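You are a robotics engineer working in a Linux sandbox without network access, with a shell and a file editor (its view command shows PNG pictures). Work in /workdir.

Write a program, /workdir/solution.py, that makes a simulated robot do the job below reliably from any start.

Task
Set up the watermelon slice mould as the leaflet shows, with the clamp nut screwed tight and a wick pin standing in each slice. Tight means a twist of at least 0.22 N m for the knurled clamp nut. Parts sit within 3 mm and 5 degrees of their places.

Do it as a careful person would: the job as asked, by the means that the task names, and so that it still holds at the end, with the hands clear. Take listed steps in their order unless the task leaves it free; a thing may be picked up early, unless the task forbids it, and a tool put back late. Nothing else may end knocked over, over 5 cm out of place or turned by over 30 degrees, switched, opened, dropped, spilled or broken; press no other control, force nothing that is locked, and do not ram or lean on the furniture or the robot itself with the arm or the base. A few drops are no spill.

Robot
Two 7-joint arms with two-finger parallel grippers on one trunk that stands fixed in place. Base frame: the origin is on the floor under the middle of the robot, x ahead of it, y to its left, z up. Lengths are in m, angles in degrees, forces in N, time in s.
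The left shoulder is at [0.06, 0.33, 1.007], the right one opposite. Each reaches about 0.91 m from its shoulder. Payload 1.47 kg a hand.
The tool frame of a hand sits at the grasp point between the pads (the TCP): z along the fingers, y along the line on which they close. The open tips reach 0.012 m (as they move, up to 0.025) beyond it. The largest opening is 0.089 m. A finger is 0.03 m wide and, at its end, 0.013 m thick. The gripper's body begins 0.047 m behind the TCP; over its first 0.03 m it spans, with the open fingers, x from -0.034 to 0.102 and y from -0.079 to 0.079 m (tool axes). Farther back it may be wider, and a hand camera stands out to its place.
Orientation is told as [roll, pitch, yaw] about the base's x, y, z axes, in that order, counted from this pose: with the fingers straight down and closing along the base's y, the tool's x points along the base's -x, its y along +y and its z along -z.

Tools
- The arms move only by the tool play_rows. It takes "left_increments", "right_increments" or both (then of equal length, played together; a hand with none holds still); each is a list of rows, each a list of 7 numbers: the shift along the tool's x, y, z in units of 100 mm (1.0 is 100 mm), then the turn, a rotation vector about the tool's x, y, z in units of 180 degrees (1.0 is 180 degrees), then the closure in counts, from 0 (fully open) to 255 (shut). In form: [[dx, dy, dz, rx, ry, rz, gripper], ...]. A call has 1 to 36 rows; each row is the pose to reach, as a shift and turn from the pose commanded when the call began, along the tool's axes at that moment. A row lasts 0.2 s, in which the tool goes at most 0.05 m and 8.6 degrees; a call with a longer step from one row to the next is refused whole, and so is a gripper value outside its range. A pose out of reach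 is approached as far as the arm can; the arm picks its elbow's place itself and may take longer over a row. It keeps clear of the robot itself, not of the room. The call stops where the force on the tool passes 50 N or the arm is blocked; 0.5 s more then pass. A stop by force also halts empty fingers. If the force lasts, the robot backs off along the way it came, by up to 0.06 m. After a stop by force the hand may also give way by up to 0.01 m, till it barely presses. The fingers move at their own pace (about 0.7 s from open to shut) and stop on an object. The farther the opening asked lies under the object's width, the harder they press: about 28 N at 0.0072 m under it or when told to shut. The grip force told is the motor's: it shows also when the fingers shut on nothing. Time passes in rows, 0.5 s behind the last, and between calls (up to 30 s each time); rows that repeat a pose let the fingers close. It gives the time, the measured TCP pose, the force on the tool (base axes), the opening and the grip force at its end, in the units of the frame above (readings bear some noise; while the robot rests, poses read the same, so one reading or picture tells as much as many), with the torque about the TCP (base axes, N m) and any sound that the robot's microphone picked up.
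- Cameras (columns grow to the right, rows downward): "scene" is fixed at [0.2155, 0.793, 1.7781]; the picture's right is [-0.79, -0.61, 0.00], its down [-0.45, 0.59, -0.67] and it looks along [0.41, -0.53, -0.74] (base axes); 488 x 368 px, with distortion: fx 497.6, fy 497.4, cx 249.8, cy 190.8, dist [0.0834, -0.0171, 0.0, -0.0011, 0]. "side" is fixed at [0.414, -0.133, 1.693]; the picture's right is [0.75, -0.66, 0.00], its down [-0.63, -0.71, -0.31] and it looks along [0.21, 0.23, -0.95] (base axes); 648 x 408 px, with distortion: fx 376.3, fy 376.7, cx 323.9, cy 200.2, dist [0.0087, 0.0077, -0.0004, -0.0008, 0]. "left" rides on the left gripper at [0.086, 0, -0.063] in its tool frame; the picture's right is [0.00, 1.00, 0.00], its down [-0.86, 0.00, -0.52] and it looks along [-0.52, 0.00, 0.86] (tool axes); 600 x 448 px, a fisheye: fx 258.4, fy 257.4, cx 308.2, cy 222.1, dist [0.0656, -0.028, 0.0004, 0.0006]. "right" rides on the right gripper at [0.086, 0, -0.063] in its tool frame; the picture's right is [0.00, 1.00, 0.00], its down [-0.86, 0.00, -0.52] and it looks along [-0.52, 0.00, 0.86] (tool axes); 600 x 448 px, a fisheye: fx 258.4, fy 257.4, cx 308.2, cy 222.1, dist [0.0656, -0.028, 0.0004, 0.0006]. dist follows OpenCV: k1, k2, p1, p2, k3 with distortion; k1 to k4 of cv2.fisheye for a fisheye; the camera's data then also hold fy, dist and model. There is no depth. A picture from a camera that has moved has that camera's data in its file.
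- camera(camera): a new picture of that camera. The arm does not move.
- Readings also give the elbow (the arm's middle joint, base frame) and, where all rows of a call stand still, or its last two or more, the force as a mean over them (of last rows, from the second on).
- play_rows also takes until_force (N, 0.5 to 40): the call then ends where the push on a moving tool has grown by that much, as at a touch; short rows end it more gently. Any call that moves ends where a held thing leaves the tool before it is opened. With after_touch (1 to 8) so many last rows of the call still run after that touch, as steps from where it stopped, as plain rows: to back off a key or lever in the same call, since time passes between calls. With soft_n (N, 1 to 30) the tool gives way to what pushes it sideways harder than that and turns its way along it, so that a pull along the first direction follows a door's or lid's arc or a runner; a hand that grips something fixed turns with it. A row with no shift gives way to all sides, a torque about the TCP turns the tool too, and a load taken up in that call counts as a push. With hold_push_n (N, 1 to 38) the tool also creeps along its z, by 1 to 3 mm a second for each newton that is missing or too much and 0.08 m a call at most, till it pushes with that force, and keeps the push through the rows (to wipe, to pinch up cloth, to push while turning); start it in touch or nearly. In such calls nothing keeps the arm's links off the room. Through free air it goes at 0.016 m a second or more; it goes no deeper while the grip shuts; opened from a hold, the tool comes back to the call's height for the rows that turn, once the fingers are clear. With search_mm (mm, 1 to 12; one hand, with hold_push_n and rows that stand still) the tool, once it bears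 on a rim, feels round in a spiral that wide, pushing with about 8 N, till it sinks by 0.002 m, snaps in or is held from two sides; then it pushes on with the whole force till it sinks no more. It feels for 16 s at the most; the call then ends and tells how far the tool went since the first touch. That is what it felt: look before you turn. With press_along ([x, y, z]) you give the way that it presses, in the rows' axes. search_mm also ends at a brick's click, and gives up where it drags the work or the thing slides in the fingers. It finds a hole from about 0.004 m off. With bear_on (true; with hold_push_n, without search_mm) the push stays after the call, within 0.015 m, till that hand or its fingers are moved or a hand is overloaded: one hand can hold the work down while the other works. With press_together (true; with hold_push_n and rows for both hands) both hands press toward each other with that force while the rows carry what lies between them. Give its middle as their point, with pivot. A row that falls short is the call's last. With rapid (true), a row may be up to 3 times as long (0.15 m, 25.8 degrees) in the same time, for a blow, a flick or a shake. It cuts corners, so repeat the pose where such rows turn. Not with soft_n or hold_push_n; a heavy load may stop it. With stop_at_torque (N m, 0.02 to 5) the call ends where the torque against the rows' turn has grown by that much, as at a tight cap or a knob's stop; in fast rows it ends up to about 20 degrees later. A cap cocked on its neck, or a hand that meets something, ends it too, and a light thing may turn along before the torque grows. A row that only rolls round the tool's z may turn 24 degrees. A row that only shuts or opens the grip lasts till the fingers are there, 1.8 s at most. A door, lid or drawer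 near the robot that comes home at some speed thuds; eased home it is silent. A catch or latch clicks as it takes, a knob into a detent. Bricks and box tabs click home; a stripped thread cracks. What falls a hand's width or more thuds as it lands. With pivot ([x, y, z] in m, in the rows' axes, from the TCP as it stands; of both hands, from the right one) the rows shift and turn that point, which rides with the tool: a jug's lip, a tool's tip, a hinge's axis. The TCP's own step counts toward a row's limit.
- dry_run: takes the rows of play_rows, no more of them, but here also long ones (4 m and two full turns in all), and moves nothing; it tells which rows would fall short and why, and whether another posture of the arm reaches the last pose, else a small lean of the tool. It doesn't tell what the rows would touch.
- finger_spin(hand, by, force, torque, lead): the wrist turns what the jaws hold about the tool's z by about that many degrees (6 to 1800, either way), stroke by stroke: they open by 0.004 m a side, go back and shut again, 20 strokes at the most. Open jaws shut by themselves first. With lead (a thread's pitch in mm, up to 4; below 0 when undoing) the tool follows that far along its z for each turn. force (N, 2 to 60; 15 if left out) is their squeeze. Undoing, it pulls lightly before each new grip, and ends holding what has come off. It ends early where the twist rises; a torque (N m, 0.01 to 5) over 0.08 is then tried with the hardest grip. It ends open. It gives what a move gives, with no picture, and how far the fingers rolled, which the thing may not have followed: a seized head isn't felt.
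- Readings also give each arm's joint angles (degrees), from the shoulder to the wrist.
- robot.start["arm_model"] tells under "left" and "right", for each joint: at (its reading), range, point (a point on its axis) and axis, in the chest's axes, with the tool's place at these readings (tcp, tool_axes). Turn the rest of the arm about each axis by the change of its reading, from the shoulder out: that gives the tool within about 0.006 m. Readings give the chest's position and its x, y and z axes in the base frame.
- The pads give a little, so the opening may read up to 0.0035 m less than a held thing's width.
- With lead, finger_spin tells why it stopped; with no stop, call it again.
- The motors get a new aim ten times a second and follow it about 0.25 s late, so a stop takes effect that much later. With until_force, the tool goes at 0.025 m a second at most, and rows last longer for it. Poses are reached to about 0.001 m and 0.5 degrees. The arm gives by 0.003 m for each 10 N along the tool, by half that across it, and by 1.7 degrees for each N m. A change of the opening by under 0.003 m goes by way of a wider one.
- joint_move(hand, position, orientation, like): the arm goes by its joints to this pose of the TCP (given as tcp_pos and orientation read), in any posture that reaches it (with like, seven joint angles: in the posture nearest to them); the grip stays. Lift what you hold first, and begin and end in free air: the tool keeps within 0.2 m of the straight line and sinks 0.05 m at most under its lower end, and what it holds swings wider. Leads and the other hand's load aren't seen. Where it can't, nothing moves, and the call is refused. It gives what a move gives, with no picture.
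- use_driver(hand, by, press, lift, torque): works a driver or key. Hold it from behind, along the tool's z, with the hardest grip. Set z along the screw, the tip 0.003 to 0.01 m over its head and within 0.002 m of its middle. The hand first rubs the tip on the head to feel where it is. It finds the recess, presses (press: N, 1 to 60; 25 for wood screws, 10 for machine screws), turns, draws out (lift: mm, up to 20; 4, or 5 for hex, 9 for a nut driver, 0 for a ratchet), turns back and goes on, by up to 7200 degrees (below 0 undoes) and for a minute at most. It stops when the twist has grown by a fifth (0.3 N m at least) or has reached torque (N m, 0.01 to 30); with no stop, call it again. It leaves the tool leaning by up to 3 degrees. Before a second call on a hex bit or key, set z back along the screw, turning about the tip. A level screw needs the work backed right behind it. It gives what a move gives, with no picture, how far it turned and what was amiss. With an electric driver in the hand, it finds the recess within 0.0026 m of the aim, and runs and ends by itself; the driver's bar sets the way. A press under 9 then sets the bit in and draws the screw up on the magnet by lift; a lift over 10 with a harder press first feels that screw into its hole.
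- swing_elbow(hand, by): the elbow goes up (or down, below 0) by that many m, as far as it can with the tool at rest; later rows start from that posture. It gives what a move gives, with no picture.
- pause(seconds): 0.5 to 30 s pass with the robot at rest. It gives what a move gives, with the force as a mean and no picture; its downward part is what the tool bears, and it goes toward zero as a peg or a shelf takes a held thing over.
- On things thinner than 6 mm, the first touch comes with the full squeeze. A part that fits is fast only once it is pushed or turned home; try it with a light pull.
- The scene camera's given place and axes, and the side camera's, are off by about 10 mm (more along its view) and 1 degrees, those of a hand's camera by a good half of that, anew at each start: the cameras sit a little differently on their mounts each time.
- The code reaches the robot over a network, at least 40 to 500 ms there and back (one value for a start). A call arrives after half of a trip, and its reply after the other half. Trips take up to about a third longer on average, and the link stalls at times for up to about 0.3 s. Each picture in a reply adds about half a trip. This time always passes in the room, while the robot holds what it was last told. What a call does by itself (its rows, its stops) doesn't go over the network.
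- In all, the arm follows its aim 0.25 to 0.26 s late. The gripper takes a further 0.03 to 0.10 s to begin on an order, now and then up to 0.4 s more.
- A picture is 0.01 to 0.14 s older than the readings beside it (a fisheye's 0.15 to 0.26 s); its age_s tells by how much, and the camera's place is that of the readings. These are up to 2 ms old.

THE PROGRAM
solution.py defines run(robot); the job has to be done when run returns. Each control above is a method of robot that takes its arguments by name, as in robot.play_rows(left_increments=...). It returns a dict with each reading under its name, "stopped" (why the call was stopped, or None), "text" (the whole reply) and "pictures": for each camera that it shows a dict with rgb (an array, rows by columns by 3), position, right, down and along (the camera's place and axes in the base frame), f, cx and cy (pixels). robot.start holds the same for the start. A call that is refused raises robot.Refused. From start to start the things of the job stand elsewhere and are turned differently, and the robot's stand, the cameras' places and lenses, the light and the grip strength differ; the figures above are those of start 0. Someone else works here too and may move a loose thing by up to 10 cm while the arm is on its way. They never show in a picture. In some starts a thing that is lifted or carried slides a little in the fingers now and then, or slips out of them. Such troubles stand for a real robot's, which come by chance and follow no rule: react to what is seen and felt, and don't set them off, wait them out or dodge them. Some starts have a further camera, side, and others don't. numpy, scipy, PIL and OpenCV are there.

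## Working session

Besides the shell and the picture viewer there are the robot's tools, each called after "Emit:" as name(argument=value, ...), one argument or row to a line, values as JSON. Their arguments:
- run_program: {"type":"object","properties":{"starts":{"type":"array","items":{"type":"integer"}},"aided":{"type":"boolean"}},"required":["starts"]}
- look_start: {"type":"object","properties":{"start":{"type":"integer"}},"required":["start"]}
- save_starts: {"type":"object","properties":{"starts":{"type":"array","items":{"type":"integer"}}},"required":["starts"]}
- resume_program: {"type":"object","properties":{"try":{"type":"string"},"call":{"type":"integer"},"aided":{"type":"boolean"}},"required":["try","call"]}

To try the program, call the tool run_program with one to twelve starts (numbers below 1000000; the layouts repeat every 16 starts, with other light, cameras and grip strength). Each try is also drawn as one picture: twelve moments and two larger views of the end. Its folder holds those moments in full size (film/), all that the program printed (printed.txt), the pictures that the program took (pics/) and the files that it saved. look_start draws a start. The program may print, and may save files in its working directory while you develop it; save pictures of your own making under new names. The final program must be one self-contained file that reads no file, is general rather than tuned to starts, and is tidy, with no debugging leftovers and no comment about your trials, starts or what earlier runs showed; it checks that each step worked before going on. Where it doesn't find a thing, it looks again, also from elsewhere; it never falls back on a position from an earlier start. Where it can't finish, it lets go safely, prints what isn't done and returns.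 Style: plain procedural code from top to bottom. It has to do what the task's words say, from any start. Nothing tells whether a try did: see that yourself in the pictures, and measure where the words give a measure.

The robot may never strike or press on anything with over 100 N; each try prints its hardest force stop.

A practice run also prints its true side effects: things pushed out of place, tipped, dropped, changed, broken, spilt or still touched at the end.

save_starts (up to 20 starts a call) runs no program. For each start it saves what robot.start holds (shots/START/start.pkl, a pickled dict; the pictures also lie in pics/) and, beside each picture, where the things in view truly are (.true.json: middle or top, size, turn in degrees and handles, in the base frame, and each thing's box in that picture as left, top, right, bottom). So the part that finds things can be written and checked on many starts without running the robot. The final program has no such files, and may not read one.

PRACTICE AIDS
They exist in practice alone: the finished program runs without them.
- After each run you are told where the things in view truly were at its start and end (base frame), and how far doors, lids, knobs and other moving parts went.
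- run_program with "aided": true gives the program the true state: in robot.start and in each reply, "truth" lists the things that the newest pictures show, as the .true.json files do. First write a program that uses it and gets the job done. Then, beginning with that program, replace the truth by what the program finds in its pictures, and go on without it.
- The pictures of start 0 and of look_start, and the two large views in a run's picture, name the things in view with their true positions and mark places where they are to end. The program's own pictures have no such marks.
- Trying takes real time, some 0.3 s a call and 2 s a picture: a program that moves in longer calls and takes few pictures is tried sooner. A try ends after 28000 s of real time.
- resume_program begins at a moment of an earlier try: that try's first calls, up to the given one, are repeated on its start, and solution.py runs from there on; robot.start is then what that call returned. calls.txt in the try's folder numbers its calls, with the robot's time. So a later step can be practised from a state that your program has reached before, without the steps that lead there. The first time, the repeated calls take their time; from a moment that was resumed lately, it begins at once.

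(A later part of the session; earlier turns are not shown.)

```bash
cd /workdir; df -h . | tail -1; for d in runs/015_*; do echo == $d $(tail -1 $d/calls.txt); grep -E "^!!|DONE|Error" $d/printed.txt | sed -e 's/np.float64//g' | cut -c1-330; done
```

```text
/dev/vda        252G  2.4G   79G   3% /
== runs/015_start200 68 120.9 s play_rows
!! moved 0.07300000000000001
!! blocked 0.027628984585882477
!! blocked 0.03052898458588249
!! blocked 0.03062898458588248
!! blocked 0.03062898458588248
!! blocked 0.03052898458588249
!! blocked 0.04262898458588249
!! blocked 0.04252898458588239
!! GIVE UP core
== runs/015_start201 94 136.3 s play_rows
!! blocked 0.029500505345493977
!! blocked 0.0069005053454940235
!! blocked 0.03170050534549396
!! blocked 0.031800505345493946
!! blocked 0.03160050534549397
!! blocked 0.027500505345493975
!! blocked 0.031800505345493946
!! GIVE UP divider
== runs/015_start202 118 165.3 s play_rows
!! blocked 0.031099337781048564
!! blocked 0.03229933778104854
!! blocked 0.025589708863707483
!! blocked 0.01948970886370749
!! blocked 0.01168970886370746
!! blocked 0.028389708863707508
!! blocked 0.0324897088637075
!! blocked 0.0324897088637075
!! blocked 0.031189708863707533
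!! GIVE UP divider
== runs/015_start203 66 105.2 s play_rows
!! blocked 0.027329331467320528
!! blocked 0.026429331467320516
!! blocked 0.02912933146732044
!! blocked 0.01932933146732052
!! blocked 0.031129331467320442
!! blocked 0.04332933146732054
!! blocked 0.04322933146732044
!! GIVE UP core
== runs/015_start204 96 156.5 s play_rows
!! blocked 0.030205466816244808
!! blocked 0.02880546681624485
!! blocked 0.03150546681624489
!! blocked 0.031605466816244876
!! blocked 0.031605466816244876
!! blocked 0.025105466816244815
!! blocked 0.03150546681624489
!! GIVE UP divider
== runs/015_start205 66 91.6 s play_rows
!! blocked 0.05228205526813967
!! blocked 0.05218205526813968
!! blocked 0.052782055268139616
!! blocked 0.05258205526813964
!! blocked 0.05258205526813964
!! blocked 0.05238205526813966
!! blocked 0.052882055268139716
!! GIVE UP core
== runs/015_start206 80 121.5 s play_rows
!! blocked 0.029900000000000038
!! blocked 0.03090000000000004
!! blocked 0.030200000000000005
!! blocked 0.03180000000000005
!! blocked 0.03180000000000005
!! blocked 0.03190000000000004
!! blocked 0.03180000000000005
!! GIVE UP divider
== runs/015_start207 67 112.7 s play_rows
!! blocked 0.010697976598591175
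!! blocked 0.028197976598591246
!! blocked 0.027897976598591168
!! blocked 0.021797976598591173
!! blocked 0.031397976598591226
!! blocked 0.04329797659859125
!! blocked 0.04329797659859125
!! GIVE UP core
== runs/015_start208 291 444.3 s play_rows
!! blocked 0.02900444095367327
!! blocked 0.007818572319366446
!! blocked 0.008505564501601781
!! blocked 0.008319276990813362
DONE
== runs/015_start209 68 116.7 s play_rows
!! moved 0.03733630940518895
!! blocked 0.027913808278093755
!! blocked 0.031013808278093746
!! blocked 0.0284138082780937
!! blocked 0.031113808278093735
!! blocked 0.031113808278093735
!! blocked 0.043113808278093746
!! blocked 0.04301380827809376
!! GIVE UP core
== runs/015_start210 42 99.0 s camera
== runs/015_start211 70 100.3 s play_rows
!! stop move ['left hand out of reach, approached as far as the arm can: row 7 (row 7: the arm is stretched; short by 0.006 m and 0.0 degrees)', 'stops so far: 1'] None
!! TROUBLE core [ 6.0678 13.5004 43.9984] [ -84.7216 -219.582    27.4425] {'name': 'grooved mould core', 'centre': [0.566, 0.315, 0.755], 'size': [0.034, 0.034, 0.032], 'yaw': 75.0, 'tilt': 0, 'foot_top_z': [0.739, 0.771]} None
!! stop move ['left hand out of reach, approached as far as the arm can: row 1 (row 1: the arm is stretched; short by 0.019 m and 0.0 degrees)', 'stops so far: 1'] None
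!! stop move ['left hand out of reach, approached as far as the arm can: row 2 (row 2: the arm is stretched; short by 0.004 m and 0.0 degrees)', 'stops so far: 1'] None
!! stop move ['left hand out of reach, approached as far as the arm can: row 2 (row 2: the arm is stretched; short by 0.003 m and 0.0 degrees)', 'stops so far: 1'] None
!! blocked 0.017530033923869204
!! stop move ['left hand out of reach, approached as far as the arm can: row 1 (row 1: the arm is stretched; short by 0.004 m and 0.0 degrees)', 'stops so far: 1'] None
!! stop move ['left hand out of reach, approached as far as the arm can: row 3 (row 3: the arm is stretched; short by 0.005 m and 0.0 degrees)', 'stops so far: 1'] None
!! blocked 0.02213003392386914
!! stop move ['left hand out of reach, approached as far as the arm can: row 1 (row 1: the arm is stretched; short by 0.004 m and 0.0 degrees)', 'stops so far: 1'] None
!! stop move ['left hand out of reach, approached as far as the arm can: row 3 (row 3: the arm is stretched; short by 0.004 m and 0.0 degrees)', 'stops so far: 1'] None
!! blocked 0.0256300339238692
!! stop move ['left hand out of reach, approached as far as the arm can: row 1 (row 1: the arm is stretched; short by 0.004 m and 0.0 degrees)', 'stops so far: 1'] None
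!! stop move ['left hand out of reach, approached as far as the arm can: row 3 (row 3: the arm is stretched; short by 0.005 m and 0.0 degrees)', 'stops so far: 1'] None
!! blocked 0.03013003392386915
!! stop move ['left hand out of reach, approached as far as the arm can: row 1 (row 1: the arm is stretched; short by 0.004 m and 0.0 degrees)', 'stops so far: 1'] None
!! stop move ['left hand out of reach, approached as far as the arm can: row 3 (row 3: the arm is stretched; short by 0.004 m and 0.0 degrees)', 'stops so far: 1'] None
!! blocked 0.03353003392386922
!! stop move ['left hand out of reach, approached as far as the arm can: row 1 (row 1: the arm is stretched; short by 0.004 m and 0.0 degrees)', 'stops so far: 1'] None
!! stop move ['left hand out of reach, approached as far as the arm can: row 2 (row 2: the arm is stretched; short by 0.004 m and 0.0 degrees)', 'stops so far: 1'] None
!! blocked 0.038230033923869144
!! stop move ['left hand out of reach, approached as far as the arm can: row 1 (row 1: the arm is stretched; short by 0.003 m and 0.0 degrees)', 'stops so far: 1'] None
!! stop move ['left hand out of reach, approached as far as the arm can: row 2 (row 2: the arm is stretched; short by 0.004 m and 0.0 degrees)', 'stops so far: 1'] None
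!! stop move ['left hand out of reach, approached as far as the arm can: row 4 (row 4: the arm is stretched; short by 0.005 m and 0.0 degrees)', 'stops so far: 1'] None
!! blocked 0.03853003392386922
!! stop move ['left hand out of reach, approached as far as the arm can: row 1 (row 1: the arm is stretched; short by 0.004 m and 0.0 degrees)', 'stops so far: 1'] None
!! GIVE UP core
```

```bash
cd /workdir; ls; ls dev runs; wc -l dev/*.py; cat dev/m1.py
```

```text
__pycache__
dev
pics
runs
shots
solution.py
start0
tools_mont.py
v
dev:
base0.py
base1.py
c1.py
c2.py
c3.py
c4.py
c5.py
c6.py
e1.py
e10.py
e2.py
e3.py
e4.py
e5.py
e6.py
e7.py
e8.py
e9.py
j1.py
m1.py
o1.py
off.py
p1.py
t1.py
t2.py
up.py
v1.py

runs:
002_start2
003_start0
005_start3
006_start3
007_start3
008_start0
009_start0
010_start0
011_start0
012_start0
013_start0
014_start16
014_start17
014_start27
015_start200
015_start201
015_start202
015_start203
015_start204
015_start205
015_start206
015_start207
015_start208
015_start209
015_start210
015_start211
   31 dev/base0.py
   53 dev/base1.py
    7 dev/c1.py
   41 dev/c2.py
   40 dev/c3.py
   20 dev/c4.py
   18 dev/c5.py
   17 dev/c6.py
   31 dev/e1.py
   37 dev/e10.py
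   27 dev/e2.py
   22 dev/e3.py
   28 dev/e4.py
   20 dev/e5.py
   24 dev/e6.py
   33 dev/e7.py
   15 dev/e8.py
   31 dev/e9.py
  163 dev/j1.py
   67 dev/m1.py
   17 dev/o1.py
   31 dev/off.py
   59 dev/p1.py
   22 dev/t1.py
   18 dev/t2.py
   15 dev/up.py
   91 dev/v1.py
  978 total
import math, pickle
import numpy as np, cv2
from scipy.spatial.transform import Rotation as Rot
np.set_printoptions(precision=4,suppress=True,linewidth=200)
R0=np.diag([-1.,1.,-1.])
SIDE={'left':1,'right':-1}
S={}; LOG=[]; AIM={}; GRIP={}; ADRIFT=set(); NOW={}
def rot(a): return Rot.from_euler('xyz',a,degrees=True).as_matrix()@R0
def azimuth(h,p): return math.degrees(math.atan2(p[1]-0.33*SIDE[h],p[0]-0.06))
def unwrap(h,p,a):
    az=azimuth(h,p); return np.array([a[0],a[1],az+(a[2]-az)%360],float)
def measured(h):
    p=np.array(NOW[h+'_tcp_pos']); return p,unwrap(h,p,NOW[h+'_orientation'])
def stretch(h,p,a):
    w=np.array(p)-0.2468*rot(a)[:,2]-[0.06,0.33*SIDE[h],1.007]
    return math.hypot(math.hypot(w[0],w[1])-0.076,w[2])
def within_reach(h,p,a): return p-max(0,stretch(h,p,a)-0.647)*flat(azimuth(h,p)),a
def note(r,tag=''):
    NOW.update(r); LOG.append((tag,dict(r))); return r
def init(robot):
    S['robot']=robot; note(robot.start,'start')
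    for h in SIDE:
        AIM[h]=measured(h); GRIP[h]=counts(NOW[h+'_grip_width'])
def counts(w): return float(np.clip(255*(1-w/0.0887),0,255))
def extra(r):
    return [l for l in r['text'].split('\n') if not l.startswith(('left_','right_','time','chest','left joints','right joints'))]
def move(h,*way,width=None,step=0.04,settle=0,tag='move',**kw):
    if width is not None: GRIP[h]=counts(width)
    p0,a0=AIM[h]; poses=[]
    for p,a in way:
        p=np.array(p,float); a=a0 if a is None else unwrap(h,p,a)
        n=max(1,math.ceil(max(np.linalg.norm(p-p0)/step,np.abs(a-a0).sum()/8.4)-1e-6))
        poses+=[within_reach(h,p0+(p-p0)*k/n,a0+(a-a0)*k/n) for k in range(1,n)]+[(p,a)]; p0,a0=p,a
    poses+=[(p0,a0)]*(settle if poses else max(1,settle))
    while poses:
        p0,a0=AIM[h]; Ra=rot(a0); n=0
        while n<min(36,len(poses)) and np.abs(poses[n][1]-a0).sum()<170: n+=1
        rows=[[float(x) for x in (*(Ra.T@(p-p0)*10),*(Rot.from_matrix(Ra.T@rot(a)).as_rotvec()/np.pi),GRIP[h])] for p,a in poses[:n]]
        r=note(S['robot'].play_rows(**{h+'_increments':rows},**kw),tag)
        if r['stopped'] or 'reach' in r['text'] or 'hold_push_n' in kw:
            q,b=measured(h); end,turn=poses[n-1]; d=end-p0
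            if 'on the row' in r['text'] and d@d>1e-8 and len(way)==1:
                k=(q-p0)@d/(d@d); AIM[h]=(p0+k*d,a0+k*(turn-a0))
            else: AIM[h]=(q,b); ADRIFT.update(SIDE); print('!! stop',tag,extra(r),r['stopped'])
            break
        AIM[h]=poses[n-1]; poses=poses[n:]
    return r
def jmove(h,p,a):
    sg=SIDE[h]; az=azimuth(h,p); a=unwrap(h,p,a)
    like=[-sg*az,35,0,85,0,55,sg*(a[2]-az-180)]
    r=note(S['robot'].joint_move(hand=h,position=[float(x) for x in p],orientation=[float(a[0]),float(a[1]),float((a[2]+180)%360-180)],like=[float(x) for x in like]),'jmove')
    AIM[h]=(np.array(p,float),a); ADRIFT.discard(h); return r
def pause(t=0.5): return note(S['robot'].pause(seconds=t),'pause')
def show(h,s=''):
    q,b=measured(h); p,a=AIM[h]
    print(s,'t',NOW['time'],q,b.round(1),'err',((q-p)*1000).round(1),'F',NOW[h+'_contact_force'],'M',NOW[h+'_moment'],'w',NOW[h+'_grip_width'],NOW[h+'_finger_force'],extra(S['last']) if 0 else extra(NOW))
def snap(c,tag=''):
    r=S['robot'].camera(camera=c); t=NOW['text']; note(r,'snap '+tag); NOW['text']=t
    return r['pictures'][c]
def dump(): pickle.dump(LOG,open('log.pkl','wb'))
def truth(name): return [t for t in NOW['truth'] if name in t['name']]
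def near(name,p):
    T=truth(name); return min(T,key=lambda t:np.linalg.norm(np.array(t['centre'])[:2]-np.array(p)[:2])) if T else None
def tshow(name,h):
    p,a=measured(h); R=rot(a); t=near(name,p)
    if t: print('    truth',name,t['centre'],'yaw',t['yaw'],'tilt',t['tilt'],'in tool',(R.T@(np.array(t['centre'])-p)*1000).round(1))
UP=np.array([0,0,1.])
```

```bash
cd /workdir; cat dev/p1.py dev/v1.py
```

```text
# ---- planner
def box(x,y,z,step):
    g=np.stack(np.meshgrid(*[np.linspace(a,b,max(2,round((b-a)/step)+1)) for a,b in (x,y,z)],indexing='ij'),-1)
    keep=np.ones(g.shape[:3],bool); keep[1:-1,1:-1,1:-1]=False
    return g[keep]
def hand_points(w):
    half=np.vstack([box((-.015,.015),(0,.013),(-.012,.025),.005),
        box((-.018,.018),(0,.02),(-.025,-.013),.009),box((-.02,.02),(0,.038),(-.047,-.025),.012)])+[0,w/2,0]
    return np.vstack([half,half*[1,-1,1],box((-.036,.06),(-.079,.079),(-.077,-.047),.02),box((.06,.115),(-.03,.03),(-.1,-.047),.02),
        box((-.07,.05),(-.05,.05),(-.25,-.09),.04)])
def flat(yaw): return np.array([math.cos(math.radians(yaw)),math.sin(math.radians(yaw)),0])
BOARD={}
def onboard(x,y,z=0): return BOARD['at']+x*flat(BOARD['yaw'])+y*flat(BOARD['yaw']+90)+z*UP
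def polar(r,angle,z=0): return PAN['at']+r*flat(PAN['yaw']+angle)+z*UP
def fixtures():
    W=[(polar(.0745,a),polar(.0745,a+20),.004,.047) for a in range(0,360,20)]
    W+=[(polar(0,0),polar(0,0),.007,.058)]
    W+=[(onboard(x,.117),onboard(x,.313),.013,.018) for x in (-.01,.01,.03,.05)]
    W+=[(onboard(x,-.28),onboard(x,-.15),.013,.014) for x in (-.055,-.032,-.008,.015)]
    W+=[(onboard(.238+.012*k,-.4),onboard(.238+.012*k,.4),.008,.01+.021*k) for k in range(12)]
    return [(a,b,r,PAN['at'][2]+z) for a,b,r,z in W]
def clearance(P,walls,floor):
    a=np.array([w[0][:2] for w in walls]); d=np.array([w[1][:2] for w in walls])-a
    r=np.array([w[2] for w in walls]); top=np.array([w[3] for w in walls])
    v=P[:,None,:2]-a; t=np.clip((v*d).sum(-1)/((d*d).sum(-1)+1e-12),0,1)
    gap=np.linalg.norm(v-t[...,None]*d,axis=-1)-r
    return min(np.maximum(gap,P[:,None,2]-top).min(),P[:,2].min()-floor)
def nearby(walls,p,far=0.2):
    return [w for w in walls if clearance(np.array([[p[0],p[1],-9]]),[w[:3]+(9,)],-99)<far]
def reachable(h,p,a,limit=0.642):
    return 0.33<stretch(h,p,a)<limit and 30<(a[2]-azimuth(h,p))%360<330
def best_yaw(h,point,yaws,tilt,grip,width,walls,floor,rise):
    P=hand_points(width); best=(9e9,None,None)
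    for yaw in yaws:
        a=np.array([0,tilt,yaw],float); R=rot(a); p=point-R@grip
        if not (reachable(h,p,a) and reachable(h,p+rise*UP,a)): continue
        c=clearance(p+P@R.T,walls,floor)
        if c<0.0005: continue
        cost=max(0,0.008-c)*2000+abs((yaw-azimuth(h,p))%360-180)/30+max(0,stretch(h,p+rise*UP,a)-0.615)*200
        if cost<best[0]: best=(cost,yaw,c)
    return best
def plan(src,src_yaws,dst,dst_yaws,depth,w_in,w_out,walls,floor,rise,hands=('left','right'),shifts=(0,-.006,.006)):
    best=None; ws=nearby(walls,src); wd=nearby(walls,dst)
    for h in hands:
        for tilt in (10,17,3,24,31,38,45,52):
            for gx in shifts:
                base=abs(tilt-10)/5+abs(gx)*300
                if best and base>best['cost']: continue
                grip=np.array([gx,0,depth])
                c1,y1,k1=best_yaw(h,src,src_yaws,tilt,grip,w_in,ws,floor,rise[0])
                if y1 is None: continue
                c2,y2,k2=best_yaw(h,dst,dst_yaws,tilt,grip,w_out,wd,PAN['at'][2],rise[1])
                if y2 is None: continue
                if not best or base+c1+c2<best['cost']: best=dict(cost=base+c1+c2,hand=h,tilt=tilt,grip=grip,pick=y1,place=y2,clear=(round(k1,4),round(k2,4)))
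    return best
PAN={}
def divider_walls(foot,yaw):
    d=flat(yaw); return [(foot-.03*d,foot+.03*d,.001,foot[2]+.032),(foot-.012*d,foot+.012*d,.001,foot[2]+.048)]
def post(foot,r,height): return [(foot,foot,r,foot[2]+height)]
# ---- cameras
from scipy.ndimage import gaussian_filter1d, map_coordinates
from scipy.optimize import least_squares
CAMERA_AT=np.array([0.086,0,-0.063])
CAMERA_AXES=np.array([[0,-0.8556,-0.5176],[1,0,0],[0,-0.5176,0.8556]])
MOUNT={'left':np.zeros(6),'right':np.zeros(6)}
RIM_R,RIM_Z,FLOOR_Z=0.0772,0.047,0.015
def make_shot(h,pic,now):
    return dict(pic,hand=h,tcp=np.array(now[h+'_tcp_pos']),axes=rot(now[h+'_orientation']),width=now[h+'_grip_width'],rgb=pic['rgb'].astype(np.float32))
def camera_pose(s):
    m=MOUNT[s['hand']]
    return s['tcp']+s['axes']@(CAMERA_AT+m[:3]), s['axes']@CAMERA_AXES@Rot.from_rotvec(m[3:]).as_matrix()
def lens(s,t):
    k=s['dist']; return 1+k[0]*t**2+k[1]*t**4+k[2]*t**6+k[3]*t**8
def project(s,P):
    c,C=camera_pose(s); X=(P-c)@C; r=np.hypot(X[...,0],X[...,1])+1e-12; t=np.minimum(np.arctan2(r,X[...,2]),1.45)
    k=t*lens(s,t)/r
    return np.stack([s['cx']+s['f']*k*X[...,0],s['cy']+s['fy']*k*X[...,1]],-1)
def rays(s,uv):
    x=(uv[...,0]-s['cx'])/s['f']; y=(uv[...,1]-s['cy'])/s['fy']; d=np.hypot(x,y)+1e-12; t=d
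    for _ in range(6): t=d/lens(s,t)
    return np.stack([x/d*np.sin(t),y/d*np.sin(t),np.cos(t)],-1)
def on_level(s,ray,z):
    c,C=camera_pose(s); d=ray@C.T
    return c+d*((z-c[2])/d[...,2])[...,None]
def open_view(s):
    """1 where the picture shows the room, 0 on the gripper and outside the lens circle."""
    if 'open' not in s:
        H,W=s['rgb'].shape[:2]; v,u=np.mgrid[:H,:W]
        m=(np.hypot(u-s['cx'],v-s['cy'])<1.12*s['f']).astype(np.uint8); m[:2]=m[-2:]=0
        w=s['width']/2; tip=np.interp(s['width'],[0.033,0.046,0.067,0.089],[0.025,0.0233,0.0193,0.012])
        parts=[box((-.016,.016),(w-.0005,w+.009),(tip-.039,tip+.001),.01),box((-.01,.01),(w,w+.015),(tip-.039,tip+.001),.01),
               box((-.021,.021),(w-.002,w+.024),(tip-.05,tip-.027),.01),box((-.022,.022),(w-.004,w+.045),(-.06,tip-.042),.01)]
        parts+=[P*[1,-1,1] for P in parts]+[box((-.03,.034),(-.075,.075),(-.06,-.046),.01)]
        for P in parts:
            cv2.fillConvexPoly(m,cv2.convexHull(project(s,s['tcp']+P@s['axes'].T).round().astype(np.int32)),0)
        s['open']=m.astype(np.float32)
    return s['open']
def sample(image,uv):
    m=uv.reshape(-1,uv.shape[-2],2).astype(np.float32)
    out=cv2.remap(image,m[...,0],m[...,1],cv2.INTER_LINEAR)
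    return out.reshape(uv.shape[:-1]+image.shape[2:])
def paleness(s): return s['rgb'].min(2)
def level_grid(centre,half,step):
    g=np.arange(-round(half/step),round(half/step)+1)*step
    return centre+np.stack(np.meshgrid(g,g,[0.],indexing='ij'),-1)[:,:,0]
def ring_search(s,centre,half,step):
    """Best match of the pan's pale rim on the level of centre: (score, place)."""
    G=level_grid(centre,half+RIM_R,step); uv=project(s,G)
    im=cv2.GaussianBlur(np.log(sample(paleness(s),uv)+20),(0,0),1.2)
    gx,gy=np.gradient(im); w=sample(open_view(s),uv)/(np.hypot(gx,gy)+0.02)
    K=level_grid(np.zeros(3),RIM_R+3*step,step); r=np.hypot(K[...,0],K[...,1])+1e-9
    ring=np.exp(-0.5*((r-RIM_R)/step)**2); ring/=ring.sum()
    score=-sum(cv2.filter2D((g*w).astype(np.float32),-1,ring*K[...,i]/r,borderType=cv2.BORDER_CONSTANT) for i,g in enumerate((gx,gy)))
    i,j=np.unravel_index(score.argmax(),score.shape)
    return score[i,j],G[i,j]
def ring_points(centre,angles,radii):
    a=np.radians(angles)[:,None]
    return centre+np.stack([radii*np.cos(a),radii*np.sin(a),0*a*radii],-1)
def slot_phase(s,centre):
    """Turn of the six wall slots about the rim's centre, as the board's yaw within 30 degrees."""
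    angles=np.arange(0,360,0.5); uv=project(s,ring_points(centre,angles,np.linspace(.071,.073,4)))
    level=np.log(sample(paleness(s),uv).mean(1)+20); seen=gaussian_filter1d(sample(open_view(s),uv).min(1),8,mode='wrap')>0.97
    dip=gaussian_filter1d(level,10,mode='wrap')-gaussian_filter1d(level,2,mode='wrap')
    return angles[np.clip(dip*seen,0,0.15).reshape(6,-1).sum(0).argmax()]-30
def rim_marks(s,centre,yaw,reach):
    """Rays to the rim's outer edge, and to the wall slots with their numbers."""
    pale=paleness(s); radii=RIM_R+np.arange(-reach,reach,0.0001)
    uv=project(s,ring_points(centre,np.arange(0,360,3.),radii)); level=sample(pale,uv)
    slope=-gaussian_filter1d(level,5,axis=1,order=1,mode='nearest'); j=slope.argmax(1); i=np.arange(len(j))
    rgb=sample(s['rgb'],uv)[i,np.maximum(j-12,0)]
    good=(j>4)&(j<len(radii)-5)&(slope[i,j]>0.9)&(sample(open_view(s),uv).min(1)>0.99)&(rgb.min(1)>0.72*rgb.max(1))
    edge=rays(s,uv[i,j][good]); slots=[]; numbers=[]
    across=np.arange(-reach-0.006,reach+0.006,0.0001)
    for k in range(6):
        out,side=flat(yaw+30+60*k),flat(yaw+120+60*k)
        uv=project(s,centre+across[:,None,None]*side+np.linspace(.0712,.0724,4)[:,None]*out)
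        level=sample(pale,uv).mean(1); slope=gaussian_filter1d(level,4,order=1,mode='nearest')
        pair=np.minimum(-slope[:-46],slope[46:]); j=pair.argmax()+23
        if pair.max()<0.5 or sample(open_view(s),uv).min()<0.99 or not 45<j<len(level)-45: continue
        floor=level[j-15:j+15].min(); sides=[]
        for run in (level[j:j+45],level[j:j-45:-1]):
            half=floor+0.6*(np.median(run[-12:])-floor); n=np.flatnonzero(run<half)
            sides.append(n[-1] if len(n) else 99)
        if 25<sum(sides)<68:
            slots.append(uv[j+(sides[0]-sides[1])//2].mean(0)); numbers.append(k)
    return edge,rays(s,np.array(slots).reshape(-1,2)),np.array(numbers)
def rim_misfit(s,marks,centre,yaw,grow=0):
    edge,slots,numbers=marks
    E=on_level(s,edge,centre[2])-centre; Q=on_level(s,slots,centre[2])-centre; a=np.radians(yaw+30+60*numbers)
    return (np.hypot(E[:,0],E[:,1])-RIM_R-grow)/0.0006,(Q[:,1]*np.cos(a)-Q[:,0]*np.sin(a))/0.0004
```

```bash
cd /workdir; cat dev/j1.py; cat dev/o1.py dev/up.py dev/t1.py
```

```text
# ---- job (aided)
def look(h,tag=''): return make_shot(h,snap(h,tag),NOW)
def other(h): return 'left' if h=='right' else 'right'
def rest_pose(h): return np.array([0.5,0.36*SIDE[h],0.98]),np.array([0,0,180.])
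def safe_z(): return PAN['at'][2]+0.14
def travel(h,p,a,width=None,settle=2,tag='travel'):
    o=other(h)
    if np.linalg.norm(AIM[o][0]-rest_pose(o)[0])>0.02: go(o,*rest_pose(o),settle=0)
    return go(h,p,a,width,settle,tag)
def go(h,p,a,width=None,settle=2,tag='go'):
    q,b=AIM[h]; z=safe_z(); way=[]
    if q[2]<z-0.003: way.append((q+(z-q[2])*UP,None))
    if h in ADRIFT:
        if way: move(h,*way); way=[]
        jmove(h,*AIM[h])
    if p[2]<z-0.003: way.append((p+(z-p[2])*UP,a))
    elif way and width is not None: move(h,*way); way=[]
    return move(h,*way,(p,a),width=width,settle=settle,tag=tag)
def view_pose(h,target,tilt,spin,dist,up=0.2,lean=0,aside=0):
    az=azimuth(h,target)
    for lean in range(lean,60,4):
        R=Rot.from_rotvec(-math.radians(lean)*flat(az+90)).as_matrix()@rot([0,tilt,az+180+spin])
        d=CAMERA_AXES[:,2]-up*CAMERA_AXES[:,1]+aside*CAMERA_AXES[:,0]
        p=target-R@(CAMERA_AT+dist*d/np.linalg.norm(d)); a=Rot.from_matrix(R@R0).as_euler('xyz',degrees=True)
        if stretch(h,p,a)<0.63: break
    return p,a
def find_rim(s,centre,half,depth,step):
    return max((ring_search(s,centre+dz*UP,half,step) for dz in np.arange(-depth,depth+1e-6,depth/5)),key=lambda m:m[0])
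def bundle(views,x):
    def misfit(x):
        MOUNT.update(left=x[:6],right=x[6:12])
        return np.concatenate([e for s in views for e in rim_misfit(s,s['marks'],x[12:15],math.degrees(x[15]),x[16])]+[x[:12]/np.tile([.01]*3+[.012]*3,2),[x[16]/0.0002]])
    x=least_squares(misfit,x,loss='soft_l1',x_scale=1e-3).x; misfit(x); return x
def calibrate(centre):
    views=[]
    for h in('right','left'):
        for tilt,spin,dist,lean,aside in((12,-85,.17,0,0),(12,0,.26,0,.45),(50,0,.2,0,0),(8,0,.19,0,-.45),(12,85,.17,12,0)):
            travel(h,*view_pose(h,centre,tilt,spin,dist,lean=lean,aside=aside)); show(h,'cal'); s=look(h,'cal')
            score,c=find_rim(s,centre,0.03,0.025,0.0015); yaw=slot_phase(s,c); s['marks']=rim_marks(s,c,yaw,0.003); s['yaw']=yaw; print('   ',round(score,2),c,yaw,len(s['marks'][0]),s['marks'][2])
            views.append(s)
    x=np.r_[np.zeros(12),centre,math.radians(np.median([s['yaw'] for s in views])),0]
    for k in range(3):
        x=bundle(views,x)
        for s in views: s['marks']=rim_marks(s,x[12:15],math.degrees(x[15]),0.002)
    print('calibration',x*1000)
    PAN.update(at=x[12:15]-RIM_Z*UP,yaw=math.degrees(x[15]),grow=x[16]); BOARD.update(at=np.array([round(x[12]*200)/200,round(x[13]*200)/200,PAN['at'][2]]),yaw=0.)
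def track_pan(s):
    c=PAN['at']+RIM_Z*UP; x=np.array([c[0],c[1],math.radians(PAN['yaw'])]); x0=x.copy()
    for reach in(0.004,0.002):
        marks=rim_marks(s,np.array([x[0],x[1],c[2]]),math.degrees(x[2]),reach)
        f=lambda x:np.concatenate([*rim_misfit(s,marks,np.array([x[0],x[1],c[2]]),math.degrees(x[2]),PAN['grow']),(x-x0)/[.002,.002,.01]])
        x=least_squares(f,x,loss='cauchy',f_scale=0.7,x_scale=1e-3).x
    print('    pan',x*1000,len(marks[0]),marks[2],[t['centre'] for t in truth('pan')])
    if len(marks[0])>25: PAN.update(at=np.array([x[0],x[1],PAN['at'][2]]),yaw=math.degrees(x[2]))
def tpose(name,p):
    t=near(name,p); return np.array([*t['centre'][:2],t['foot_top_z'][0]]),t['yaw'],t['tilt']
def transfer(name,foot,yaw,step,height,dst,dst_yaw,g,depth,w_in,w_out,walls,hover,sink,shifts,exact,carry):
    for attempt in range(3):
        pl=plan(foot+g*UP,np.arange(0,360,step)+yaw,dst()+g*UP,np.arange(0,360,step)+dst_yaw+PAN['yaw'],depth,w_in,w_out,walls,foot[2],(0.07,carry-dst()[2]),shifts=shifts); print(name,pl)
        if not pl: print('!! NO PLAN'); return 'none'
        h=pl['hand']; a=np.array([0,pl['tilt'],pl['pick']]); p=foot+g*UP-rot(a)@pl['grip']
        travel(h,p+0.06*UP,a,width=w_in); s=look(h,name+' pre')
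        if exact:
            t=near(name,foot)
            if np.linalg.norm(np.array(t['centre'])[:2]-foot[:2])>0.003: print('!! OFF',t,foot); foot=np.array([*t['centre'][:2],foot[2]]); continue
            break
        f2,yaw,tilt=tpose(name,foot); d=np.linalg.norm(f2-foot); foot=f2
        if d<0.002: break
        print('!! moved',d)
    move(h,(p+0.008*UP,a),step=0.025); move(h,(p,a),step=0.003,settle=1); show(h,'at')
    move(h,width=0.0); show(h,'shut'); tshow(name,h)
    q,c=measured(h); rel=rot(c).T@(foot-q)
    rel[1]*=0.4 if name=='pin' else 0
    r=move(h,(p+(carry-foot[2])*UP,a),settle=1,step=0.03); show(h,'lift'); s=look(h,name+' lift'); tshow(name,h)
    t0=near(name,AIM[h][0]); q,c=measured(h); in0=rot(c).T@(np.array(t0['centre'])-q)
    b=np.array([0,pl['tilt'],pl['place']]); t=dst()-rot(b)@rel
    if not r['stopped']: r=move(h,(t+(carry-dst()[2])*UP,b),(t+(hover+0.008)*UP,b),settle=2); show(h,'hover')
    s=look(h,name+' hover'); tshow(name,h); track_pan(s)
    t1=near(name,AIM[h][0]); q,c=measured(h); in1=rot(c).T@(np.array(t1['centre'])-q)
    want=rel+rot(b).T@(height/2*UP)
    if NOW[h+'_grip_width']<0.0012 or r['stopped'] or np.linalg.norm(in1-want)>(0.0035 if name=='pin' else 0.0022):
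        print('!! TROUBLE',name,(in0-want)*1000,(in1-want)*1000,t1,r['stopped']); snap('scene')
        if NOW[h+'_grip_width']<0.0012 or r['stopped']:
            pause(1); move(h,width=0.0887); travel(h,*view_pose(h,(foot+dst())/2,25,0,.3)); look(h,'drop'); snap('scene')
            T=[t for t in truth(name) if t['tilt']>8] or truth(name); t1=min(T,key=lambda t:np.linalg.norm(np.array(t['centre'])-(foot+dst())/2)); print('!! DROPPED',t1); c=np.array(t1['centre'])
            for tilt,spin,lean in((0,-90,0),(0,0,0),(55,0,0),(0,90,0)): travel(h,*view_pose(h,c,tilt,spin,.2,lean=lean)); look(h,'drop')
            return 'dropped'
        o=other(h); p0=AIM[h]; move(h,(p0[0]+0.03*UP,None),settle=2); look(h,name+' slid'); tshow(name,h); move(h,p0,settle=2)
        rel=rel+in1-want
    for dx,dy in((0,0),(0.002,0),(-0.002,0),(0,0.002),(0,-0.002),(0.004,0),(-0.004,0)):
        t=dst()-rot(b)@rel+dx*flat(b[2])+dy*flat(b[2]+90)
        move(h,(t+(hover+0.004)*UP,b),step=0.003)
        move(h,(t+(sink-0.002)*UP,b),step=0.0025,until_force=3); show(h,'down'); tshow(name,h)
        left=measured(h)[0][2]-t[2]-sink
        if left<0.0025: break
        print('!! blocked',left); look(h,name+' blocked'); move(h,(AIM[h][0]+0.005*UP,b))
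    else: print('!! GIVE UP',name); return None
    move(h,width=w_out); move(h,(AIM[h][0]+[0,0,0.055],None),settle=1,step=0.025); s=look(h,name+' left'); tshow(name,h); track_pan(s)
    return h
def roll(h,by,sink=0,width=None,step=22,**kw):
    p,a=AIM[h]; R=rot(a); n=math.ceil(abs(by)/step); rows=[]
    if width is not None: GRIP[h]=counts(width); rows.append([0,0,0,0,0,0,GRIP[h]])
    rows+=[[0,0,float(sink*10*k/n),0,0,float(by/180*k/n),GRIP[h]] for k in range(1,n+1)]
    r=note(S['robot'].play_rows(**{h+'_increments':rows},**kw),'roll')
    if r['stopped']:
        q,b=measured(h); k=np.clip((a[2]-b[2])/by,0,1); print('    roll stop',r['stopped'],k*by); by*=k; sink*=k
    AIM[h]=(p+sink*R[:,2],unwrap(h,p,Rot.from_matrix(R@Rot.from_rotvec([0,0,math.radians(by)]).as_matrix()@R0).as_euler('xyz',degrees=True)))
    return r,by
def screw():
    h='left'; p=polar(0,0,.054+.038+.011); az=azimuth(h,p)
    def leaning(p,spin):
        for lean in np.arange(0,20,0.25):
            a=Rot.from_matrix(Rot.from_rotvec(-math.radians(lean)*flat(az+90)).as_matrix()@rot([0,0,az+180+spin])@R0).as_euler('xyz',degrees=True)
            if stretch(h,p,a)<0.646: return p,a
    travel(h,*leaning(p+0.04*UP,105),width=0.044,settle=0); move(h,leaning(p+0.012*UP,105),step=0.02); move(h,leaning(p,105),step=0.004,settle=1); show(h,'over nut')
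    total=0
    for i in range(14):
        r,by=roll(h,210,0.00125*210/360,0.0,stop_at_torque=0.12); total+=by; show(h,'turned %d'%total); print('   ',NOW['left_joint angles'],near('nut',p)['centre'],near('nut',p)['yaw'],near('pan',p)['yaw'])
        roll(h,-by-1e-3,0,0.042)
        if r['stopped']: break
    move(h,width=0.0); pause(0.6); show(h,'gripped'); q,b=AIM[h]
    move(h,(q-0.004*UP,b),settle=3); show(h,'pressed')
    for i in range(14):
        roll(h,1.0 if i<6 else 2.0); pause(0.5); show(h,'twist'); print('   ',near('nut',p)['yaw'],near('pan',p)['yaw'])
        if abs(NOW[h+'_moment'][2])>0.36: break
    move(h,(q,None),width=0.044); move(h,leaning(p+0.05*UP,105)); jmove(h,AIM[h][0],[0,15,az+180]); track_pan(look(h,'nut tight'))
def run(robot):
    init(robot)
    try: job()
    finally: dump()
def job():
    for h in('left','right'):
        p,a=AIM[h]; q=np.array([max(p[0],0.44),SIDE[h]*np.clip(SIDE[h]*p[1],0.26,0.36),1.02])
        AIM[h]=(p,np.zeros(3)); d=rot(a).T@(q-p); n=math.ceil(np.linalg.norm(d)/0.04)+1
        note(S['robot'].play_rows(**{h+'_increments':[[*[float(x) for x in d*10*k/n],0,0,0,0] for k in range(1,n+1)]}),'in'); AIM[h]=measured(h)
    jmove('right',*rest_pose('right')); h='left'
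    jmove(h,[0.58,0.12,0.98],[0,32,165]); move(h,settle=2); s=look(h,'survey')
    score,c=find_rim(s,np.array([0.7,0.05,0.79]),0.25,0.075,0.003); print('survey',score,c)
    PAN.update(at=c-RIM_Z*UP,yaw=0.); calibrate(c); snap('scene')
    rack=lambda i:onboard(.02,.125+.036*i); spots=[(x,y) for y in(-.16,-.215,-.27) for x in(.01,-.05)]; spots[1],spots[2]=spots[2],spots[1]; spots=[spots[i] for i in(0,2,1,3,4,5)]
    W=lambda L,g: sum([g(p) for p in L],[])
    wp=lambda i:W([onboard(*p) for p in spots[i:]],lambda p:post(p,.007,.06)); wr=lambda i:W([rack(k) for k in range(i,6)],lambda p:divider_walls(p,PAN['yaw']))
    core,yaw,tilt=tpose('core',PAN['at']); nut=tpose('nut',PAN['at'])[0]; z0=PAN['at'][2]
    if tilt>20:
        h='left'; t=near('core',core); print('lying',t); c=np.array(t['centre'])
        for spin in(-90,0,90): travel(h,*view_pose(h,c,-10,spin,.16)); look(h,'lying'); print(near('core',c))
        t=near('core',core); c=np.array(t['centre']); print(t)
        travel(h,*view_pose(h,c,-10,-130,.16)); look(h,'lying'); travel(h,*view_pose(h,c,-10,130,.16)); look(h,'lying')
        return
    if transfer('core',core,yaw+30,60,.032,lambda:polar(0,0,.015),0,.023,.015,.054,.044,fixtures()+wp(0)+wr(0)+post(nut,.019,.038),.043,0,(0,-.006,.006),False,z0+.075) not in SIDE: return
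    done=lambda ths:post(polar(0,0,.015),.017,.032)+W(ths,lambda th:divider_walls(polar(.0425,th,.015),th+PAN['yaw']))
    order=(270,330,30,90,210,150)
    for i,th in enumerate(order):
        if not transfer('divider',rack(i),0,180,.048,lambda:polar(.0425,th,.015),th,.036,.015,.018,.009,fixtures()+wp(0)+wr(i+1)+post(nut,.019,.038)+done(order[:i]),.032,0,(0,),True,z0+.075): return
    snap('scene'); nut=tpose('nut',PAN['at'])[0]
    if not transfer('nut',nut,0,15,.038,lambda:polar(0,0,.054),0,.030,.017,.05,.042,fixtures()+wp(0)+done(order),.005,0,(0,-.006,.006),False,z0+.075): return
    if near('nut',PAN['at'])['centre'][2]>0.80: screw()
    holes=[60,120,0,180,300,240]
    for i,th in enumerate(holes):
        walls=fixtures()+wp(i+1)+done(order)+post(polar(0,0,.047),.016,.038)+W(holes[:i],lambda t:post(polar(.048,t,.001),.007,.06))
        if not transfer('pin',onboard(*spots[i]),0,15,.06,lambda:polar(.048,th,.006),0,.055,.019,.028,.0155,walls,.009,0,(0,-.004,-.008,.004,.008),True,z0+.072): return
    for h in SIDE: go(h,*rest_pose(h))
    print('DONE')
exec(open('dev/m1.py').read()); exec(open('dev/p1.py').read()); exec(open('dev/v1.py').read())
def shots(path):
    L=pickle.load(open(path,'rb')); last={}; out=[]
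    for tag,r in L:
        last.update(r)
        if tag.startswith('snap'):
            for c,p in r['pictures'].items():
                if c in SIDE:
                    s=make_shot(c,p,last); s['tag']=tag; s['truth']=last.get('truth'); out.append(s)
    return out
def save(name,L,cols):
    H=max(i.shape[0] for i in L);W=max(i.shape[1] for i in L)
    L=[cv2.copyMakeBorder(np.clip(i if i.ndim==3 else np.dstack([i]*3),0,255).astype(np.uint8),0,H-i.shape[0]+2,0,W-i.shape[1]+2,0) for i in L]
    while len(L)%cols: L.append(L[0]*0)
    cv2.imwrite(name,np.vstack([np.hstack(L[i:i+cols]) for i in range(0,len(L),cols)])[...,::-1])
def dots(im,uv,col,r=1):
    for u,v in np.reshape(uv,(-1,2)): cv2.circle(im,(int(round(u*16)),int(round(v*16))),int(r*16),col,-1,cv2.LINE_AA,4)
import sys,cv2,numpy as np
# usage: up.py out scale [x0,y0,x1,y1|-] cols files...
out,sc,box,cols=sys.argv[1],float(sys.argv[2]),sys.argv[3],int(sys.argv[4])
L=[]
for f in sys.argv[5:]:
    im=cv2.imread(f)
    if box!='-':
        x0,y0,x1,y1=map(int,box.split(',')); im=im[y0:y1,x0:x1]
    im=cv2.resize(im,None,fx=sc,fy=sc,interpolation=cv2.INTER_CUBIC)
    cv2.putText(im,f.split('/')[-1][:-4],(3,14),0,0.5,(0,255,255),1)
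    L.append(im)
H=max(i.shape[0] for i in L);W=max(i.shape[1] for i in L)
L=[cv2.copyMakeBorder(i,0,H-i.shape[0],0,W-i.shape[1],0) for i in L]
while len(L)%cols: L.append(L[0]*0)
cv2.imwrite(out,np.vstack([np.hstack(L[i:i+cols]) for i in range(0,len(L),cols)]))
import time
exec(open('dev/m1.py').read()); exec(open('dev/p1.py').read())
LAY={0:((0.685,0.08),(0.609,0.356),(0.842,-0.103)),1:((0.635,0.03),(0.64,0.418),(0.539,-0.13)),2:((0.685,-0.02),(0.673,0.364),(0.853,0.194)),3:((0.635,0.08),(0.551,0.327),(0.808,0.281)),4:((0.635,0.08),(0.722,0.264),(0.836,0.206)),5:((0.635,0.03),(0.798,0.27),(0.561,0.151)),6:((0.635,0.03),(0.799,0.214),(0.733,0.254)),7:((0.635,0.08),(0.582,0.354),(0.731,-0.192)),8:((0.635,0.08),(0.721,0.256),(0.777,-0.167)),9:((0.635,0.08),(0.556,0.34),(0.70,-0.223)),10:((0.635,-0.07),(0.753,-0.024),(0.54,-0.319)),11:((0.735,0.08),(0.677,0.305),(0.859,0.178)),12:((0.635,0.08),(0.778,-0.062),(0.535,-0.186)),13:((0.635,0.13),(0.578,0.256),(0.784,-0.084)),14:((0.635,0.13),(0.725,0.426),(0.695,-0.138)),15:((0.685,0.13),(0.807,-0.064),(0.686,-0.192))}
def f(p): return None if p is None else '%s t%d gx%d %d>%d %s c%.0f'%(p['hand'][0],p['tilt'],p['grip'][0]*1000,p['pick'],p['place'],[int(c*1000) for c in p['clear']],p['cost'])
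for k in (0,1,3,4,10,11,12,14,15):
    pan,core,nut=LAY[k]; PAN.update(at=np.array([*pan,0.739]),yaw=0.); t0=time.time()
    core=np.array([*core,0.739]); nut=np.array([*nut,0.739])
    rack=[onboard(.02,.125+.036*i) for i in range(6)]; pins=[onboard(x,y) for y in(-.16,-.215,-.27) for x in(.01,-.05)]
    W=lambda L,g: sum([g(p) for p in L],[])
    F=fixtures(); wp=W(pins,lambda p:post(p,.007,.06)); wr=W(rack,lambda p:divider_walls(p,0))
    print(k,'core',f(plan(core+.023*UP,range(10,370,60),polar(0,0,.038),range(0,360,60),.015,.052,.044,F+wp+wr+post(nut,.019,.038),.739,(.08,.06))))
    done=post(polar(0,0,.015),.017,.032); out=[]
    for i,th in enumerate((330,30,90,270,150,210)):
        out.append(f(plan(rack[i]+.034*UP,(0,180),polar(.0425,th,.049),(th,th+180),.015,.02,.01,F+wp+W(rack[i+1:],lambda p:divider_walls(p,0))+post(nut,.019,.038)+done,.739,(.07,.055),shifts=(0,))))
        done+=divider_walls(polar(.0425,th,.015),th)
    print('   div',out)
    print('   nut',f(plan(nut+.029*UP,range(0,360,15),polar(0,0,.083),range(0,360,15),.016,.05,.042,F+wp+done,.739,(.08,.03))),'vertical',round(stretch('left',polar(0,0,.102),[0,0,180]),4))
    done+=post(polar(0,0,.047),.016,.038); out=[]
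    for i,th in enumerate((60,120,0,180,300,240)):
        out.append(f(plan(pins[i]+.054*UP,range(0,360,15),polar(.048,th,.057),range(0,360,15),.019,.028,.017,F+W(pins[i+1:],lambda p:post(p,.007,.06))+done,.739,(.08,.075))))
        done+=post(polar(.048,th,.001),.007,.06)
    print('   pin',out,round(time.time()-t0,1))
```

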